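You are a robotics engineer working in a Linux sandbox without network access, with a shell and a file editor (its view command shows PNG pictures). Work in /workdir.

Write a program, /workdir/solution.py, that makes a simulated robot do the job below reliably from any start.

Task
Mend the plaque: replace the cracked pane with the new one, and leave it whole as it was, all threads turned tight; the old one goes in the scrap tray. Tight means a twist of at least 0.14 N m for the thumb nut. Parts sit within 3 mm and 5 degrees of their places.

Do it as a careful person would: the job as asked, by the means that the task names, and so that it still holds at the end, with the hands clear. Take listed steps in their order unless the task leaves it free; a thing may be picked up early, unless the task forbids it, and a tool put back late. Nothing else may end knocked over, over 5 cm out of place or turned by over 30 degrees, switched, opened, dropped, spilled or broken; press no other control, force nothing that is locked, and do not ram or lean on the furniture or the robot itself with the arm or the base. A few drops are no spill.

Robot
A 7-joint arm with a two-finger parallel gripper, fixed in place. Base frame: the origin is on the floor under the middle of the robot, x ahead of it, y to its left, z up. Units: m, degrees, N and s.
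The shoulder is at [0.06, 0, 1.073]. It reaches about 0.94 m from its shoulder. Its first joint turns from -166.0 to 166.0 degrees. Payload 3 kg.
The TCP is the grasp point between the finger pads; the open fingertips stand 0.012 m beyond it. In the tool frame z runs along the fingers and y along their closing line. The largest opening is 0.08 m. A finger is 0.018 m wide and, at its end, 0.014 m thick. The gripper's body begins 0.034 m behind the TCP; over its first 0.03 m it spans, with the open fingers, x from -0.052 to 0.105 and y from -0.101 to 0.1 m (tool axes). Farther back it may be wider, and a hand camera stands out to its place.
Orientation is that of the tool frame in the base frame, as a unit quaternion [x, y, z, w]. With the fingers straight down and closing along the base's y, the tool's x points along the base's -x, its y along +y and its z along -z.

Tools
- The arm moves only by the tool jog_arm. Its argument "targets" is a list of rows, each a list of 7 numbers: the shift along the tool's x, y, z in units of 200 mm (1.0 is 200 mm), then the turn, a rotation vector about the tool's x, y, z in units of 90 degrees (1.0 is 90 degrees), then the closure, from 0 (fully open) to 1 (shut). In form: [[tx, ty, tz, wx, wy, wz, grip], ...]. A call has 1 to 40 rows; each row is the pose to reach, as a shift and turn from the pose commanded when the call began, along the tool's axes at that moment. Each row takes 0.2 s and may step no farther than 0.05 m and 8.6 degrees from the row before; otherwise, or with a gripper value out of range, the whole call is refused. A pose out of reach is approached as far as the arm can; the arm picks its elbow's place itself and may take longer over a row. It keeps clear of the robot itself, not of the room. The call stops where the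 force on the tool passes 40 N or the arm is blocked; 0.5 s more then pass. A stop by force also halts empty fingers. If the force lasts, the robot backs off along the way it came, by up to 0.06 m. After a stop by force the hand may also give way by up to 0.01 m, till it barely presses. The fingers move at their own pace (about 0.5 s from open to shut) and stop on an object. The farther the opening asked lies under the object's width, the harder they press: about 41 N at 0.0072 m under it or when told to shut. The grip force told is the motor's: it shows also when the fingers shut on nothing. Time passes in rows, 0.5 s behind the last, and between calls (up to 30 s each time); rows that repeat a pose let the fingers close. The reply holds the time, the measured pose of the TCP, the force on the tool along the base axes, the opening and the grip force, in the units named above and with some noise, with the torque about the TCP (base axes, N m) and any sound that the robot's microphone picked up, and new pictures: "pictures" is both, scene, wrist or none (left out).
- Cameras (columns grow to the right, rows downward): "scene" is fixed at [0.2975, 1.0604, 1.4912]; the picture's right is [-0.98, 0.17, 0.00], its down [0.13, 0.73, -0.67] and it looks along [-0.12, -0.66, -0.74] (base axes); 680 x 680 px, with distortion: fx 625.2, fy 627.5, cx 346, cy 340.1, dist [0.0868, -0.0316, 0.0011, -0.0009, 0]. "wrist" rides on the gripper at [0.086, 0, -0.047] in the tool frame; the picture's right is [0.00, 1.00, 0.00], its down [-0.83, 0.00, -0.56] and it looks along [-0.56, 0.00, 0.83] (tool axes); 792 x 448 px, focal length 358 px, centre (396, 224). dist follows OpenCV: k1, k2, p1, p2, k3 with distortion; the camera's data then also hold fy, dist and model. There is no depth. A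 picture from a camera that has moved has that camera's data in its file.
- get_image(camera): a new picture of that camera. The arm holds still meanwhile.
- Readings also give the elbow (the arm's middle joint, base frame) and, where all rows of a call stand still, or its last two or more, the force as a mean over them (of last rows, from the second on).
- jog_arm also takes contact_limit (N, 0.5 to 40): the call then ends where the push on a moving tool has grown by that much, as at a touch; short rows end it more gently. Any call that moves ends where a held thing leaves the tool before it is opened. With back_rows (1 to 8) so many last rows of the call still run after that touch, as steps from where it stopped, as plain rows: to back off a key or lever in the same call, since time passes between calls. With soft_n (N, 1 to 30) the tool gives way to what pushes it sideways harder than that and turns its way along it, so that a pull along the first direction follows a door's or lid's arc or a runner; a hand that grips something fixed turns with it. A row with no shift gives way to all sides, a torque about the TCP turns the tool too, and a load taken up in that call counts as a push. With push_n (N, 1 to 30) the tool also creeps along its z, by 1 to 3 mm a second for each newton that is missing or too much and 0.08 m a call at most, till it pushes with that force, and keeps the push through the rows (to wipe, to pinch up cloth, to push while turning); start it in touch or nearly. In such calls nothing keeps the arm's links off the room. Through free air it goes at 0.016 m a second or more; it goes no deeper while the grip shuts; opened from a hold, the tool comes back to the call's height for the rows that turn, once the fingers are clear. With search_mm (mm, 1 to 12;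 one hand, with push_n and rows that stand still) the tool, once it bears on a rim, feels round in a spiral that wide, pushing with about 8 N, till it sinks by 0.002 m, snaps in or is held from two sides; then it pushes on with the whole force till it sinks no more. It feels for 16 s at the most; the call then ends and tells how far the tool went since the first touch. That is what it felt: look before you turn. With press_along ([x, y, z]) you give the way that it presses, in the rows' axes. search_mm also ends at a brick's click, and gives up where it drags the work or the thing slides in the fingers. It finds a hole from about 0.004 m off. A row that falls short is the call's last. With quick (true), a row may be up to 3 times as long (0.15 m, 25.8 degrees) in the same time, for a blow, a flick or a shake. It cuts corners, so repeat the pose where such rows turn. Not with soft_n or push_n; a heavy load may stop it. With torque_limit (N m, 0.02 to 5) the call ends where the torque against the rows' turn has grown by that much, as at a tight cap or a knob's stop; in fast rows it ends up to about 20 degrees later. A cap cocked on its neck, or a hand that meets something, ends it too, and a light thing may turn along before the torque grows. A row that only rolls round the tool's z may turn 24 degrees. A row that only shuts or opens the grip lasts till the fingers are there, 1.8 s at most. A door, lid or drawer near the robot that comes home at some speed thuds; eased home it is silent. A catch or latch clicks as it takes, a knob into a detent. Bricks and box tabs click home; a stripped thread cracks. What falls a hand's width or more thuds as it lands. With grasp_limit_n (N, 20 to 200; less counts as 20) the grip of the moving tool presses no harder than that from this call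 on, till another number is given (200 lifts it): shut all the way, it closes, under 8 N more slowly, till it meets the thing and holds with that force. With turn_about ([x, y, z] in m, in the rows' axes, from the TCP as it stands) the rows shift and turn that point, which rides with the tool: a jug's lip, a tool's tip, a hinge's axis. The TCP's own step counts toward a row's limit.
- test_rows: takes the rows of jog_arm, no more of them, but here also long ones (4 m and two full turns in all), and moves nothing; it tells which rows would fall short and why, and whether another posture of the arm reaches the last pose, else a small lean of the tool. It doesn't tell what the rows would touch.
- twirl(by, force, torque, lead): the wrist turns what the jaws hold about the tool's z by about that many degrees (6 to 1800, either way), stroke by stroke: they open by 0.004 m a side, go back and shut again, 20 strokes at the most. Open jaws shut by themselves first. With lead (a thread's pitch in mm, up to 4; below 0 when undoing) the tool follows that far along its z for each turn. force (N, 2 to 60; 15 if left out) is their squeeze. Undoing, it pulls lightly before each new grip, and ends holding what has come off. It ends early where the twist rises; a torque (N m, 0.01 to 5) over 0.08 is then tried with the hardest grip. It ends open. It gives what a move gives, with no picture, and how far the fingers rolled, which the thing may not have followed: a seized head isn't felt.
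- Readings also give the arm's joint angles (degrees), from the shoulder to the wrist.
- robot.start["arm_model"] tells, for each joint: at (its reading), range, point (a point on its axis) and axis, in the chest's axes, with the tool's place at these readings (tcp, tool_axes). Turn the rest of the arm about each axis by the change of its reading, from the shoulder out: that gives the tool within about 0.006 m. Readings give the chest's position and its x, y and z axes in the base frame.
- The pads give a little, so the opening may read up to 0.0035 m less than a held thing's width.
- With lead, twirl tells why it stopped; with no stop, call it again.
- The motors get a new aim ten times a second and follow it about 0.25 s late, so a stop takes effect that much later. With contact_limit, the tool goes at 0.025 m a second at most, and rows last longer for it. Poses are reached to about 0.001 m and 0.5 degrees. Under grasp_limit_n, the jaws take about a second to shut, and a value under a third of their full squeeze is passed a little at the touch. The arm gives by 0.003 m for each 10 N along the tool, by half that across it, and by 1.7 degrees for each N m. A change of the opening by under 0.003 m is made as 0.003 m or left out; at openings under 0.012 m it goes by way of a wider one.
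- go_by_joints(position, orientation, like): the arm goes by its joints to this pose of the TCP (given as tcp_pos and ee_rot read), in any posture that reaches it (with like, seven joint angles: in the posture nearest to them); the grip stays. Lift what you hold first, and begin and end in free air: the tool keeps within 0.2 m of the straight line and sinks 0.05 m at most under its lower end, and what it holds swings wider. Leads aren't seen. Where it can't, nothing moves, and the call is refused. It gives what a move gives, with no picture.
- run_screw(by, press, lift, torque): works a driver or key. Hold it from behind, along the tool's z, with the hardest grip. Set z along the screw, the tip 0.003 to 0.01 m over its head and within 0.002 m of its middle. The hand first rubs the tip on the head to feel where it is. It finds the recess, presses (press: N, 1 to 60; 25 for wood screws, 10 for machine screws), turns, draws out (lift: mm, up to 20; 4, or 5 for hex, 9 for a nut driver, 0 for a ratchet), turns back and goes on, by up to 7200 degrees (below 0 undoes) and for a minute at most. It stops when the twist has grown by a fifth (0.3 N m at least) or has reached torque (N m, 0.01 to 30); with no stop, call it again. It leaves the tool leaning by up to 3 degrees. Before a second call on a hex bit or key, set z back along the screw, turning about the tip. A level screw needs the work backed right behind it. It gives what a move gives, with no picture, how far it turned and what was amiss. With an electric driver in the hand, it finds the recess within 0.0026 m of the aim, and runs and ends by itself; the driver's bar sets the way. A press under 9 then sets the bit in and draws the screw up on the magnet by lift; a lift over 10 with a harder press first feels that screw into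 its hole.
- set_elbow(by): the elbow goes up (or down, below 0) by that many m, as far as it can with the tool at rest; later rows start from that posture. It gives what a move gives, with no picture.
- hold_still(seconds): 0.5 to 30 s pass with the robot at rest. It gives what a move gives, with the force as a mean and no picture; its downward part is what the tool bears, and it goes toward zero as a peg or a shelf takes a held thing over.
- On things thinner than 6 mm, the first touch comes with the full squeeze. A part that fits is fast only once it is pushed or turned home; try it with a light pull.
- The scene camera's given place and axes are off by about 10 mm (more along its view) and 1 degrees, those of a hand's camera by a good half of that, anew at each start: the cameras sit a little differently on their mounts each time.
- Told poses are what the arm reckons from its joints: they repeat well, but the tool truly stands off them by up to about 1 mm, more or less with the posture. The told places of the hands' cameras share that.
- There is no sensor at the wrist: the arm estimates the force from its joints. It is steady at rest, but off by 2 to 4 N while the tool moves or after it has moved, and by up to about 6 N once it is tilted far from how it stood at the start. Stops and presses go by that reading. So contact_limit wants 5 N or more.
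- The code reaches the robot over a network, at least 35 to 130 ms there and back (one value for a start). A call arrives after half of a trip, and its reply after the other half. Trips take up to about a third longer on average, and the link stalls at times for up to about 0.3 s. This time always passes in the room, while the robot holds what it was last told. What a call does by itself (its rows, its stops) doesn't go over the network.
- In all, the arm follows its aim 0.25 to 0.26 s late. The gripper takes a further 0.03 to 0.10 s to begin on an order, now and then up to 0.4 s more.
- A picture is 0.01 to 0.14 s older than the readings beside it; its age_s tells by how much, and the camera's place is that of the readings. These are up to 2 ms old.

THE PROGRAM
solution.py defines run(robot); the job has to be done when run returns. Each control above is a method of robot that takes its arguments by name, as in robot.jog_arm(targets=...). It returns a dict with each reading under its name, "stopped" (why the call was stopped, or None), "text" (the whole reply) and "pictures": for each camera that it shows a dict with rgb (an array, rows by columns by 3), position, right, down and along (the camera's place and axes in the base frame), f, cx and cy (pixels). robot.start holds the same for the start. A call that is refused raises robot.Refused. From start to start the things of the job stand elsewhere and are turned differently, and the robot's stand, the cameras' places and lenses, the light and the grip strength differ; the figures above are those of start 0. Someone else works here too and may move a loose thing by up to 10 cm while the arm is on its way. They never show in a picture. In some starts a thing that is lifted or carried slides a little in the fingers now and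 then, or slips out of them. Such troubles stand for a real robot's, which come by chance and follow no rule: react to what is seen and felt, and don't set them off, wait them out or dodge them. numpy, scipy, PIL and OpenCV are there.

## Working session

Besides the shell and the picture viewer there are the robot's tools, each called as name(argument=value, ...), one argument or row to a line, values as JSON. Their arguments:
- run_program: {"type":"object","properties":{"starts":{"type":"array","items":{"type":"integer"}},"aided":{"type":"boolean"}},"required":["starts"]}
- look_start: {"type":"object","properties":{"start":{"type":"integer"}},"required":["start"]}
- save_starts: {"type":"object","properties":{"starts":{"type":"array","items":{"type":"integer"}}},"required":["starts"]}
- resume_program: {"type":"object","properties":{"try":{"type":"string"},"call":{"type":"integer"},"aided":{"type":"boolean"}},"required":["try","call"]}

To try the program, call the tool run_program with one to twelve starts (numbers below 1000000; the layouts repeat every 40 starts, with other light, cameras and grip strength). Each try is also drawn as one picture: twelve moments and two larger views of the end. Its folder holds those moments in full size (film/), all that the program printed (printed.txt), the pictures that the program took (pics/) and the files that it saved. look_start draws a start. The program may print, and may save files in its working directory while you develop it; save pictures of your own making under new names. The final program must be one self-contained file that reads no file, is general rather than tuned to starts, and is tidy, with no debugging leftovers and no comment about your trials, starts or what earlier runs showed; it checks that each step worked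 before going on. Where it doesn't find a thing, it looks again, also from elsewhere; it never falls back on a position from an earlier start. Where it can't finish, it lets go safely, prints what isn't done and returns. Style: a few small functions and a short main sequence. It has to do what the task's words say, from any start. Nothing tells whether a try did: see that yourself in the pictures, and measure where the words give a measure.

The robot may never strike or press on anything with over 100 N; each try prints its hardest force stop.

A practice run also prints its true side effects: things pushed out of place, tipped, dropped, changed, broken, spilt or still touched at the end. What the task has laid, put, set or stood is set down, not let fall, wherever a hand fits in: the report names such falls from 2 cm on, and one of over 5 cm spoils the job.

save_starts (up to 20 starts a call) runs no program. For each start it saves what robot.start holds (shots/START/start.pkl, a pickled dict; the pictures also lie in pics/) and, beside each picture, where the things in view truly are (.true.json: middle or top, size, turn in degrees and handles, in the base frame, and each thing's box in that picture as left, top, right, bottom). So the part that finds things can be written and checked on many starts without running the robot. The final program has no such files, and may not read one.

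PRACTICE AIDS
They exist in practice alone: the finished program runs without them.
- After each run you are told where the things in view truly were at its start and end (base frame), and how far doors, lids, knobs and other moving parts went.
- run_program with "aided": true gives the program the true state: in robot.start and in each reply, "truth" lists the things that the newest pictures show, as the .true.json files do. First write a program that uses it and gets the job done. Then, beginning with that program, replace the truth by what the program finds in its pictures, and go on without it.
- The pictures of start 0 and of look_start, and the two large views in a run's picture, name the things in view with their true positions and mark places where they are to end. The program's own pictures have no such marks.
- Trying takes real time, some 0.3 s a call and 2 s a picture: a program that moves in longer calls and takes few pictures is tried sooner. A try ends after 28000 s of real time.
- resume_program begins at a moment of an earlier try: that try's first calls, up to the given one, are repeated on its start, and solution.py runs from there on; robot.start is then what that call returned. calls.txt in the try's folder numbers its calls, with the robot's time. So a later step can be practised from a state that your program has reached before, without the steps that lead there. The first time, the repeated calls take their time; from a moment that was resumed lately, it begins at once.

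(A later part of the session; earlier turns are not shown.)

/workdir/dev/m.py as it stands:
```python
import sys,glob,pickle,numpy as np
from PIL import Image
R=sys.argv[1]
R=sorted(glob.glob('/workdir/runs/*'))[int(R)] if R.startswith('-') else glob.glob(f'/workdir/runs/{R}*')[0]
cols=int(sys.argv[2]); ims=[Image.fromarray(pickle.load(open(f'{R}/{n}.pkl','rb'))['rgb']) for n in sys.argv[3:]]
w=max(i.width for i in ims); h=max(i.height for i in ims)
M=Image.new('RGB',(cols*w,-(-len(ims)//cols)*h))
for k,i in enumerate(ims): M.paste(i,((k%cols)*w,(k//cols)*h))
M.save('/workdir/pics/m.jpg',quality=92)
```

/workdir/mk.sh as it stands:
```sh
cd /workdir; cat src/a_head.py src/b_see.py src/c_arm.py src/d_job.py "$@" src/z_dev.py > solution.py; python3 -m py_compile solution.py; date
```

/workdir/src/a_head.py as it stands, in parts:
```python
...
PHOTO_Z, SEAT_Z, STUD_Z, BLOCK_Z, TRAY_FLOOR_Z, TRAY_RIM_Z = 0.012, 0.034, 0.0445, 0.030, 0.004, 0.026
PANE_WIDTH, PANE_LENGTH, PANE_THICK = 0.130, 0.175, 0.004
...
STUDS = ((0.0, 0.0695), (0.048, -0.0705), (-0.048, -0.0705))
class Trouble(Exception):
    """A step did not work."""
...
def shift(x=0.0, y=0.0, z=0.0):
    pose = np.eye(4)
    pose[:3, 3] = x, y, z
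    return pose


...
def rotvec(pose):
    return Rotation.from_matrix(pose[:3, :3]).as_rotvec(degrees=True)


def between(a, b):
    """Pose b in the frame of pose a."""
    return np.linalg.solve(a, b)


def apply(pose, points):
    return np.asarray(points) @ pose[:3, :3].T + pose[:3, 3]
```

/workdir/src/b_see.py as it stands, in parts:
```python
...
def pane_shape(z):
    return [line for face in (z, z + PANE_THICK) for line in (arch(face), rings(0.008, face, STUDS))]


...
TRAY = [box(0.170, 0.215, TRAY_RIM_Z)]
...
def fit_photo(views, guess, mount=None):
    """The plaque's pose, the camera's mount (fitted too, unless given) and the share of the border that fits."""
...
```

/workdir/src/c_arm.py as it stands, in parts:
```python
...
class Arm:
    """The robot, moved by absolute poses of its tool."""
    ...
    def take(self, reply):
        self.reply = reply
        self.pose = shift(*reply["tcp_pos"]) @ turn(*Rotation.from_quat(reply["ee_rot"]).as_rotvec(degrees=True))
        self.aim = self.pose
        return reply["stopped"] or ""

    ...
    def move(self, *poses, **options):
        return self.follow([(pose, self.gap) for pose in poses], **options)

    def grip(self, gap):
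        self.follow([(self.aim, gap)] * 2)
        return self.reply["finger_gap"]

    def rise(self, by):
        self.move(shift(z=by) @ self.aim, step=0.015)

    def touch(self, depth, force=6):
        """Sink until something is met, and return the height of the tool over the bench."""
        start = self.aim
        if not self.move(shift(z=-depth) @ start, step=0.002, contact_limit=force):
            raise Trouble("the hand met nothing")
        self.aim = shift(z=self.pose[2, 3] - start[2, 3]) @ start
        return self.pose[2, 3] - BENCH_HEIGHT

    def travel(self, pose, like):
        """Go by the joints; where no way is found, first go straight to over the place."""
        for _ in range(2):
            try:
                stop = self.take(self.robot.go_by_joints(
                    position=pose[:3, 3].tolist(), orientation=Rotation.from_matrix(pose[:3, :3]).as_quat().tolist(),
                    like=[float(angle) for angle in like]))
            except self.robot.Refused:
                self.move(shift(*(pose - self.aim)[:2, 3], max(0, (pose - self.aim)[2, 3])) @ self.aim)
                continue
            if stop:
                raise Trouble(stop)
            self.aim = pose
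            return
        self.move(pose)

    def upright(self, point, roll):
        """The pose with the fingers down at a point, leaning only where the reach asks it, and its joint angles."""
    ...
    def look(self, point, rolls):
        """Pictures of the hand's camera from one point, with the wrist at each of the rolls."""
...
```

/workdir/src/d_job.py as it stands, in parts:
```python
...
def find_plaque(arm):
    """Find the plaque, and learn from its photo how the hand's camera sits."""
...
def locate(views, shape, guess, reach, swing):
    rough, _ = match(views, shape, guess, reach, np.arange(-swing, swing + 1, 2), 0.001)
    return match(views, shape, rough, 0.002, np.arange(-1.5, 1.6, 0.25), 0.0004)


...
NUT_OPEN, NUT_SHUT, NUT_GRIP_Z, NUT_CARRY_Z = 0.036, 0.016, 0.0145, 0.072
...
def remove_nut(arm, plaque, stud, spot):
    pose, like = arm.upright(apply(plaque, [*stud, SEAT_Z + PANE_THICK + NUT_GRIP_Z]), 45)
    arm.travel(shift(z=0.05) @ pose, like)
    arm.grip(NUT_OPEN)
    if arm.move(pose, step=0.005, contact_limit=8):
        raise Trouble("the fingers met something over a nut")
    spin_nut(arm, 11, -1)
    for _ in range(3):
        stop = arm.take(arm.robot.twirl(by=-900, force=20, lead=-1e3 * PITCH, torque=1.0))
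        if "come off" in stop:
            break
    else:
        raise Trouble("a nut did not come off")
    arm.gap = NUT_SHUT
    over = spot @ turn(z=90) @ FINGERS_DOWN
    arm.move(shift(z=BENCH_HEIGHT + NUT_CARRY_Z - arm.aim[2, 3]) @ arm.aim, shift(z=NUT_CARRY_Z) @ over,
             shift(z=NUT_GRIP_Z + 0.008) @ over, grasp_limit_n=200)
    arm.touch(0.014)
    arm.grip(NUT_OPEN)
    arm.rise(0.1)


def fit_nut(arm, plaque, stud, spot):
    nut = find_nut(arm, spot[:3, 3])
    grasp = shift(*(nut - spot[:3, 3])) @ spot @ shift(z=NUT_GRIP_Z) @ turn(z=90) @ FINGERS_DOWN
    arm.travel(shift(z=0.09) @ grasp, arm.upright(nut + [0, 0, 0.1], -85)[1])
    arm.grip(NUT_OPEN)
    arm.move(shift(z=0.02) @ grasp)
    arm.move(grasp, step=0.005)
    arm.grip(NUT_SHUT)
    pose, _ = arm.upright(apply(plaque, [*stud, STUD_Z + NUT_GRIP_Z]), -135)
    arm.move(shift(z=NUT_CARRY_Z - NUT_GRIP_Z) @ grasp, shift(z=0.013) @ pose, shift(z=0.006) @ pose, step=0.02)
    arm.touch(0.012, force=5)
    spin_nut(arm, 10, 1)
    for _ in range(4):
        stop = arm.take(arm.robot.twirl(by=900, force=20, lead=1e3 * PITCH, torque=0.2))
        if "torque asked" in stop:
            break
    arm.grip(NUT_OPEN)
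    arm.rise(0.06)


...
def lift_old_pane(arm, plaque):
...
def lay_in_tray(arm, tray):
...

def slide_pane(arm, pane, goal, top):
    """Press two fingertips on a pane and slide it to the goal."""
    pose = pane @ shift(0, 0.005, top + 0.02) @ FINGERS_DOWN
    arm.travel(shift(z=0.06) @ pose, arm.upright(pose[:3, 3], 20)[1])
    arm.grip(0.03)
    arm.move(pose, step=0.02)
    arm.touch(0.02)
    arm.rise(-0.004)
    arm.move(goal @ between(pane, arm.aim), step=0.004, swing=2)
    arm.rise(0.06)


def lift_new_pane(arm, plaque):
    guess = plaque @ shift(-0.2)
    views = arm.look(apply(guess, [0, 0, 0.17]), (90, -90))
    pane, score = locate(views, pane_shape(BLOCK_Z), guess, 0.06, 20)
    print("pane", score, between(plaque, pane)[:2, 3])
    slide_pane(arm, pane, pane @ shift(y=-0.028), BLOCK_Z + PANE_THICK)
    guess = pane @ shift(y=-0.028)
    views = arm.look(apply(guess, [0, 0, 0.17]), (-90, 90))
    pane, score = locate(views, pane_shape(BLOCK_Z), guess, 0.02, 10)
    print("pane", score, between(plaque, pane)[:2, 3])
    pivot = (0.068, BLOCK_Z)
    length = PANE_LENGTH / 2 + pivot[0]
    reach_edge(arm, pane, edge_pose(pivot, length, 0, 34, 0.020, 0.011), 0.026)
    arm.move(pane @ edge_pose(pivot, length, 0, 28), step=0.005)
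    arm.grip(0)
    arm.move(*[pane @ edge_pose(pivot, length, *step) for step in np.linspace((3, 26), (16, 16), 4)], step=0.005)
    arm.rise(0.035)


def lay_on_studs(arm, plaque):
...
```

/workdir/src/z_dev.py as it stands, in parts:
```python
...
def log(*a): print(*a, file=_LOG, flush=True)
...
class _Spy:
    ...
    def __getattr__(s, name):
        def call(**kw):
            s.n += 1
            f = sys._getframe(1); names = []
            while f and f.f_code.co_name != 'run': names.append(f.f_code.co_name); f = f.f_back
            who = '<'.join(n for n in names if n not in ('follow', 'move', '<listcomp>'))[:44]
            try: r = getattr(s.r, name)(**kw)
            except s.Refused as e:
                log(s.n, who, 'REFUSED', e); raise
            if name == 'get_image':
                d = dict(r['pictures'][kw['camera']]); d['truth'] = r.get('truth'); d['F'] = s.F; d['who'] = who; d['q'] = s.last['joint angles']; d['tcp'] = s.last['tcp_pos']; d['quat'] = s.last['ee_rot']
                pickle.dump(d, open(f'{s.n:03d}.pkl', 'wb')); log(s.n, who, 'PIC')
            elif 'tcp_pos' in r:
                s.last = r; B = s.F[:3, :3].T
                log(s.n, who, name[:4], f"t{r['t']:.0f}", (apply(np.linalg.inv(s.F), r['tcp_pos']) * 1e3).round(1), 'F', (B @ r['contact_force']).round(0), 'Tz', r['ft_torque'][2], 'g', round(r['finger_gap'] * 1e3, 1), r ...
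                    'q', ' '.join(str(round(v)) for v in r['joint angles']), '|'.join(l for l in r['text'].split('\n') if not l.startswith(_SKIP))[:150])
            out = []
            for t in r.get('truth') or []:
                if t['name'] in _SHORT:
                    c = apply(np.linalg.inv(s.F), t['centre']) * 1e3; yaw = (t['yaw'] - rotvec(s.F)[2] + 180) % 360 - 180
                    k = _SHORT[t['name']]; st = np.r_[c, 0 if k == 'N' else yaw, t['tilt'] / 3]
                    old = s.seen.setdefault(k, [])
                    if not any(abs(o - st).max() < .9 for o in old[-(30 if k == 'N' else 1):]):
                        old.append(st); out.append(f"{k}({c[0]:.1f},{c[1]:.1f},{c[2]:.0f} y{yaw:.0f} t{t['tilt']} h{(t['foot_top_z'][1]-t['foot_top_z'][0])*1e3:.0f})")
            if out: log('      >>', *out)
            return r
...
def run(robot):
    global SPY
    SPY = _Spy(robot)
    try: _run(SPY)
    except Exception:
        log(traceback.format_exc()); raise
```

View /workdir/runs/016_start4/film.png

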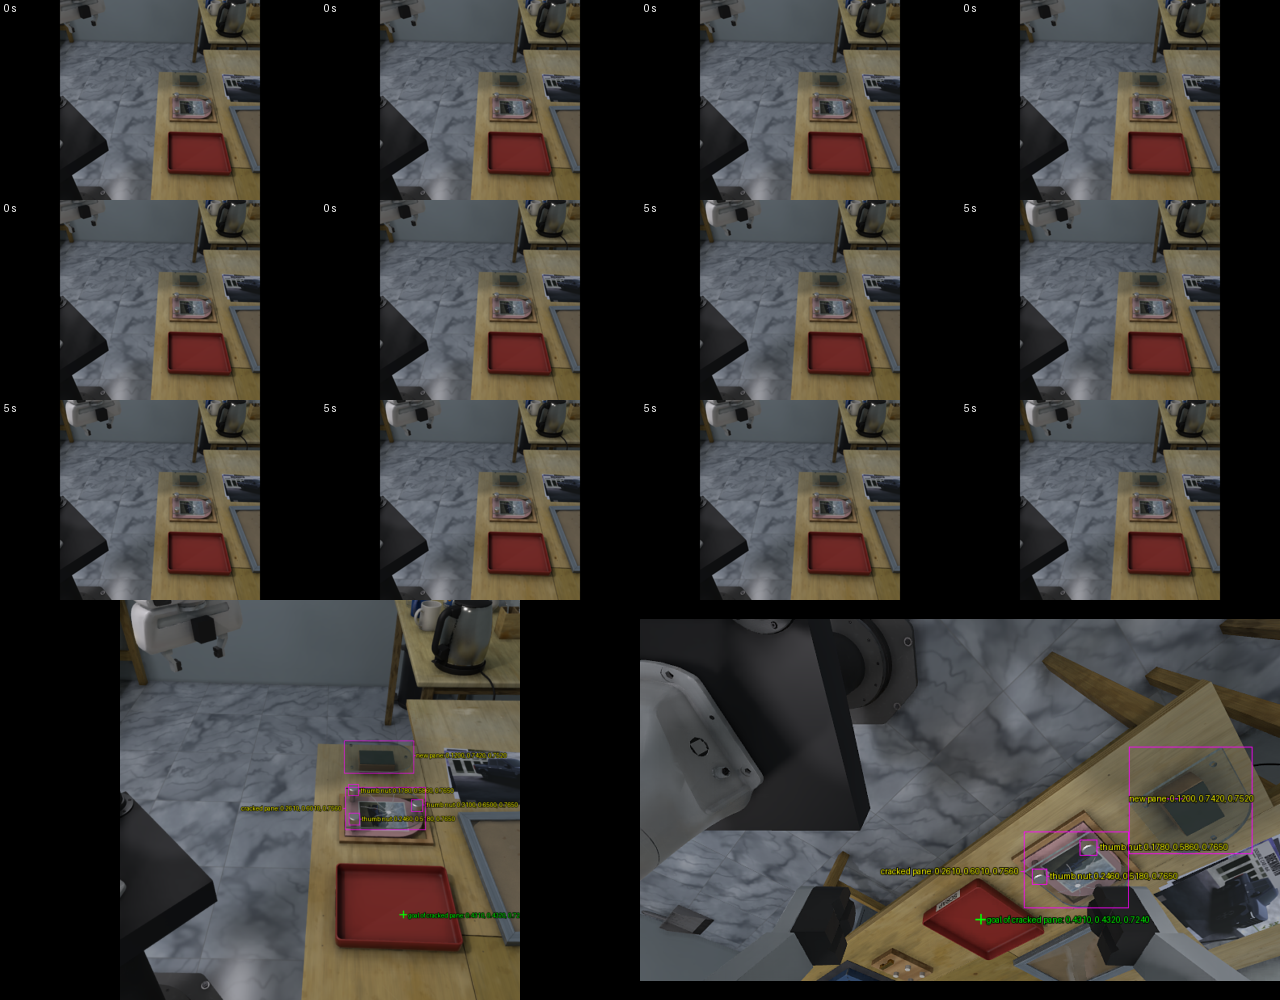

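```bash
cd /workdir && cat > dev/s3.py <<'E'
def run(robot):
    arm=Arm(robot); F=robot.F
    def tryj(pose,like):
        try:
            kw={'like':[float(a) for a in like]} if like is not None else {}
            arm.take(robot.go_by_joints(position=pose[:3,3].tolist(),orientation=Rotation.from_matrix(pose[:3,:3]).as_quat().tolist(),**kw)); return True
        except robot.Refused: return False
    for d in ((.1,0,0),(0,.1,0),(0,.2,0),(0,0,-.08),(0,0,.08),(-.05,.1,0),(.1,.15,-.05),(.35,.2,-.04)):
        w=between(arm.aim,shift(*d)@arm.aim)
        log('##',d,robot.test_rows(targets=[[*(w[:3,3]/.2*k/8).tolist(),0,0,0,0] for k in range(1,9)])['text'][:200])
    P,q=arm.upright(apply(F,[0,-.06,.3]),0)
    if tryj(P,q): return
    for name,pose,like in (('samerot',shift(*(P-arm.aim)[:3,3])@arm.aim,q[:6]+[q[0]]),('nolike',P,None),('y',shift(0,.1,0)@arm.aim,None)):
        if tryj(pose,like): log('## ok',name); break
    else: arm.move(shift(0,.15,0)@arm.aim)
    log('##',tryj(P,q))
E
./mk.sh dev/s3.py; grep PIC runs/016_start1/log.txt | tr '\n' ';' | cut -c1-900; python3 dev/m.py 016_start1 2 072 080 112 119 2>&1 | tail -1
```

```text
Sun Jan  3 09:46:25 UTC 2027
2 look<find_plaque PIC;4 look<find_plaque PIC;6 look<find_plaque PIC;8 look<find_plaque PIC;10 look<find_plaque PIC;12 look<find_plaque PIC;56 look PIC;58 look PIC;60 look PIC;62 look PIC;73 lay_in_tray PIC;81 look PIC;83 look PIC;85 look PIC;87 look PIC;89 look<lift_new_pane PIC;91 look<lift_new_pane PIC;100 look<lift_new_pane PIC;102 look<lift_new_pane PIC;112 lay_on_studs PIC;119 look PIC;121 look PIC;123 look<find_nut<fit_nut PIC;125 look<find_nut<fit_nut PIC;146 look PIC;148 look PIC;150 look<find_nut<fit_nut PIC;152 look<find_nut<fit_nut PIC;170 look PIC;172 look PIC;174 look<find_nut<fit_nut PIC;176 look<find_nut<fit_nut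 PIC;194 look PIC;196 look PIC;
FileNotFoundError: [Errno 2] No such file or directory: '/workdir/runs/016_start14/072.pkl'
```

run_program(
  starts=[4,33],
  aided=true,
)

```text
start 4: the program ran to its end; ended at 4 s after 13 calls; force stops 0; side effects: none; picture: runs/017_start4/film.png
truly, at the start (base frame, m): new pane middle [0.12, 0.742, 0.752], turned -45.0 degrees; thumb nut middle [0.178, 0.586, 0.765], turned -45.0 degrees; thumb nut middle [0.246, 0.518, 0.765], turned -45.0 degrees; thumb nut middle [0.31, 0.65, 0.765], turned -45.0 degrees; cracked pane middle [0.261, 0.601, 0.756], turned -45.0 degrees; scrap top [0.431, 0.432, 0.724], turned -45.0 degrees
truly, at the end (base frame, m): new pane middle [0.12, 0.742, 0.752], turned -45.0 degrees; thumb nut middle [0.178, 0.586, 0.765], turned -45.0 degrees; thumb nut middle [0.246, 0.518, 0.765], turned -45.0 degrees; thumb nut middle [0.31, 0.65, 0.765], turned -45.0 degrees; cracked pane middle [0.261, 0.601, 0.756], turned -45.0 degrees; scrap top [0.431, 0.432, 0.724], turned -45.0 degrees

start 33: the program ran to its end; ended at 3 s after 9 calls; force stops 0; side effects: none; picture: runs/017_start33/film.png
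truly, at the start (base frame, m): new pane middle [0.297, 0.778, 0.752], turned -45.0 degrees; thumb nut middle [0.355, 0.621, 0.765], turned -45.0 degrees; thumb nut middle [0.423, 0.553, 0.765], turned -45.0 degrees; thumb nut middle [0.487, 0.685, 0.765], turned -45.0 degrees; cracked pane middle [0.438, 0.636, 0.756], turned -45.0 degrees; scrap top [0.608, 0.467, 0.724], turned -45.0 degrees
truly, at the end (base frame, m): new pane middle [0.297, 0.778, 0.752], turned -45.0 degrees; thumb nut middle [0.355, 0.621, 0.765], turned -45.0 degrees; thumb nut middle [0.423, 0.553, 0.765], turned -45.0 degrees; thumb nut middle [0.487, 0.685, 0.765], turned -45.0 degrees; cracked pane middle [0.438, 0.636, 0.756], turned -45.0 degrees; scrap top [0.608, 0.467, 0.724], turned -45.0 degrees; arched plaque middle [0.438, 0.636, 0.742], turned -45.0 degrees; scrap tray middle [0.608, 0.467, 0.733], turned -45.0 degrees
```

```bash
cd /workdir && grep -v '>>' runs/017_start4/log.txt | cut -c1-230;  grep '##' runs/017_start33/log.txt | cut -c1-100; sed -i "s#glob.glob(f'/workdir/runs/{R}\*')\[0\]#sorted(glob.glob(f'/workdir/runs/{R}*'))[0]#" dev/m.py; python3 dev/m.py 016_start1 2 073 081 119 146 148 125
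```

```text
## (0.1, 0, 0) would fall short: row 7, 8 (row 7: the arm would meet the robot's body; short by 0.005 m and 0.0 degrees; another posture of the arm reaches the last pose)
## (0, 0.1, 0) every row is in reach
## (0, 0.2, 0) every row is in reach
## (0, 0, -0.08) every row is in reach
## (0, 0, 0.08) every row is in reach
## (-0.05, 0.1, 0) every row is in reach
## (0.1, 0.15, -0.05) every row is in reach
## (0.35, 0.2, -0.04) would fall short: row 2, 3, 4, 5, 6, 7, 8 (row 2: the arm would meet the robot's body; short by 0.033 m and 0.0 degrees; another posture of the arm reaches the last pose)
9 tryj REFUSED it found no way there; nothing moved
10 tryj REFUSED it found no way there; nothing moved
11 tryj REFUSED it found no way there; nothing moved
12 tryj go_b t4 [-168.8 -374.7  338.1] F [ 0. -1. -0.] Tz 0.04 g 80.1 0 q 10 -84 67 124 71 105 63 
## ok y
13 tryj REFUSED it found no way there; nothing moved
## False
## (0.1, 0, 0) every row is in reach
## (0, 0.1, 0) every row is in reach
## (0, 0.2, 0) every row is in reach
## (0, 0, -0.08) every row is in reach
## (0, 0, 0.08) every row is in reach
## (-0.05, 0.1, 0) every row is in reach
## (0.1, 0.15, -0.05) every row is in reach
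## (0.35, 0.2, -0.04) every row is in reach
```

View /workdir/pics/m.jpg

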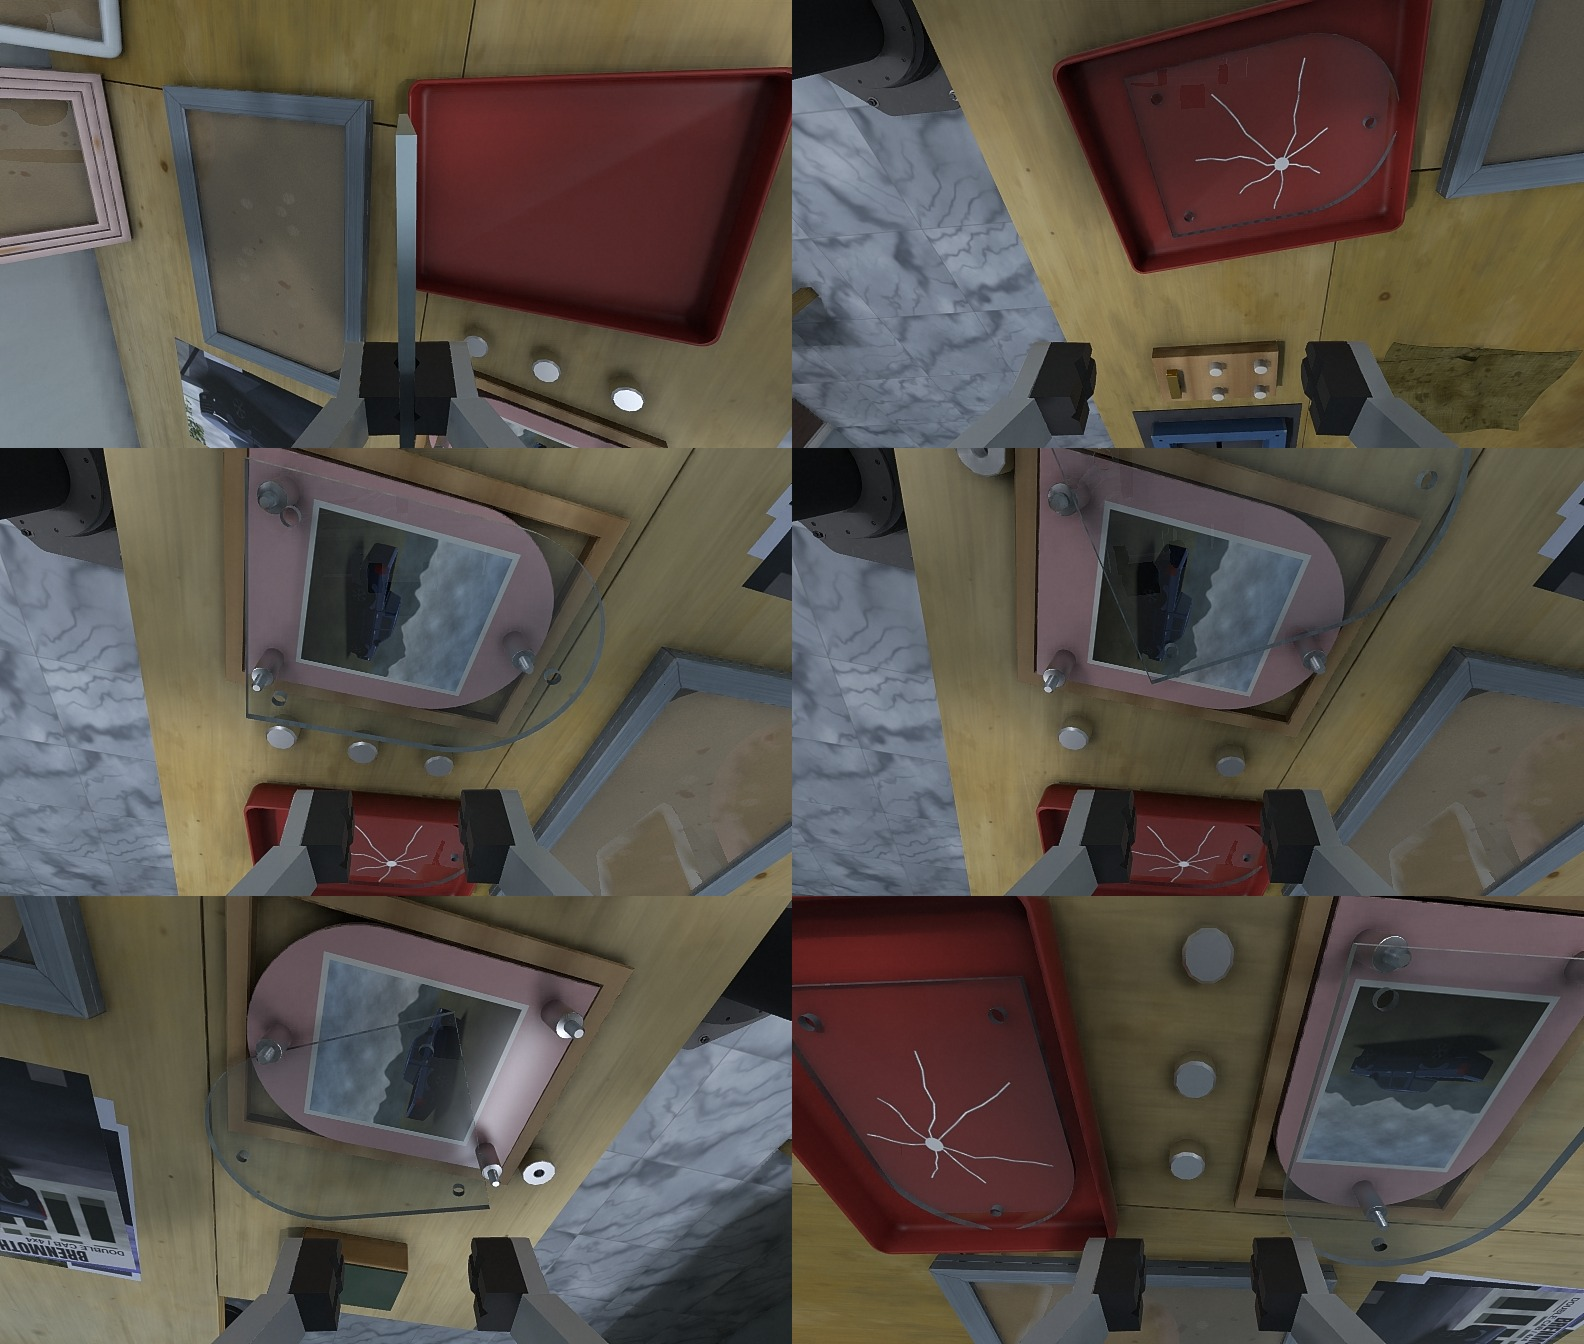

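```bash
cd /workdir && python3 - <<'E'
s=open('src/c_arm.py').read()
s=s.replace('''where no way is found, first go straight to over the place."""''','''where no way is found, first get clear of the robot's own body."""''')
s=s.replace('''                self.move(shift(*(pose - self.aim)[:2, 3], max(0, (pose - self.aim)[2, 3])) @ self.aim)
''','''                out = self.aim[:2, 3] - self.shoulder[:2]
                self.move(shift(*out * (0.55 / np.linalg.norm(out) - 1), 0.02) @ self.aim)
''')
open('src/c_arm.py','w').write(s)
s=open('src/d_job.py').read()
a=s.index('def slide_pane'); b=s.index('def lift_new_pane')
s=s[:a]+'''def feel(arm, point):
    """Bring two fingertips down on what lies at about this point, and return its height."""
    pose, like = arm.upright(point + [0, 0, 0.006], 0)
    arm.travel(shift(z=0.07) @ pose, like)
    arm.grip(0.024)
    arm.move(shift(z=0.014) @ pose, step=0.02)
    return arm.touch(0.03) - 0.012


def slide(arm, *changes):
    """Press on what the fingertips touch and take it through these changes of pose."""
    arm.rise(-0.004)
    arm.move(*[change @ arm.aim for change in changes], step=0.003, swing=2)
    arm.rise(0.06)


def seat_pane(arm, plaque):
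    middle = np.r_[np.mean(STUDS, 0), STUD_Z + PANE_THICK]
    for _ in range(6):
        views = arm.look(apply(plaque, [0, 0, 0.17]), (90, -90))
        plaque = fit_photo(views, plaque, arm.mount)[0]
        found = [locate(views, pane_shape(z), plaque, 0.04, 16) for z in (SEAT_Z, SEAT_Z + 0.005, STUD_Z)]
        pane, score = max(found, key=lambda find: find[1])
        log("## seat", [round(f[1], 2) for f in found], between(plaque, pane)[:2, 3] * 1e3, rotvec(between(plaque, pane)))
        height = feel(arm, (apply(plaque, middle) + apply(pane, middle)) / 2)
        if height < SEAT_Z + PANE_THICK + 0.002:
            arm.rise(0.06)
            return plaque
        wobble = [shift(0.00008 * k * np.cos(k * 0.6), 0.00008 * k * np.sin(k * 0.6), -0.0001 * k) for k in range(32)]
        slide(arm, *[plaque @ step @ np.linalg.inv(pane) for step in wobble])
    raise Trouble("the new pane does not go over the studs")


'''+s[b:]
s=s.replace('''    slide_pane(arm, pane, pane @ shift(y=-0.028), BLOCK_Z + PANE_THICK)
''','''    feel(arm, apply(pane, [0, 0.008, BLOCK_Z + PANE_THICK]))
    slide(arm, pane @ shift(y=-0.028) @ np.linalg.inv(pane))
''').replace('print("','log("## ')
s=s.replace('''shift(z=0.013) @ pose, shift(z=0.006) @ pose, step=0.02)
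    arm.touch(0.012, force=5)''','''shift(z=0.013) @ pose, step=0.02)
    arm.robot.get_image(camera="wrist")
    arm.touch(0.02, force=5)''').replace('''shift(z=NUT_GRIP_Z + 0.008) @ over, grasp_limit_n=200)
    arm.touch(0.014)''','''shift(z=NUT_GRIP_Z + 0.014) @ over, grasp_limit_n=200)
    arm.touch(0.02)''')
open('src/d_job.py','w').write(s)
s=open('src/z_dev.py').read()
s=s.replace("log(traceback.format_exc()); raise","log(traceback.format_exc()); print(traceback.format_exc()[-150:])")
s=s.replace("'g', round(r['finger_gap'] * 1e3, 1), round(r['grasp_force']),","'g', round(r['finger_gap'] * 1e3, 1), round(r['grasp_force']),")
open('src/z_dev.py','w').write(s)
E
cat > dev/s2.py <<'E'
def run(robot):
    arm=Arm(robot)
    plaque=find_plaque(arm); log('## plaque',between(robot.F,plaque)[:2,3]*1e3,rotvec(between(robot.F,plaque)))
    def again():
        p,_,s=fit_photo(arm.look(apply(plaque,[0,0,.15]),(-90,90)),plaque,arm.mount); log('## plaque',s,between(robot.F,p)[:2,3]*1e3,rotvec(between(robot.F,p))); return p
    try:
        spots=[plaque@shift(.115,y) for y in (.06,-.06,0)]
        for stud,spot in zip(STUDS,spots): remove_nut(arm,plaque,stud,spot)
        g=plaque@shift(.24)
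        tray,s=locate(arm.look(apply(g,[0,0,.22]),(-135,45)),TRAY,g,.12,30); log('## tray',s,between(plaque,tray)[:2,3])
        lift_old_pane(arm,again()); lay_in_tray(arm,tray)
        arm.look(apply(g,[0,0,.2]),(90,-90))
        plaque=again()
        lift_new_pane(arm,plaque); lay_on_studs(arm,plaque); seat_pane(arm,plaque)
        for stud,spot in zip(STUDS[::-1],spots[::-1]): fit_nut(arm,again(),stud,spot)
    except Trouble as e:
        print('TROUBLE',e); log(traceback.format_exc()); arm.rise(.1)
        for x in (-.2,.2): arm.look(apply(plaque,[x,0,.2]),(90,-90))
    arm.look(apply(plaque,[0,0,.17]),(90,-90))
E
./mk.sh dev/s2.py
```

```text
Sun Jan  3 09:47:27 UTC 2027
```

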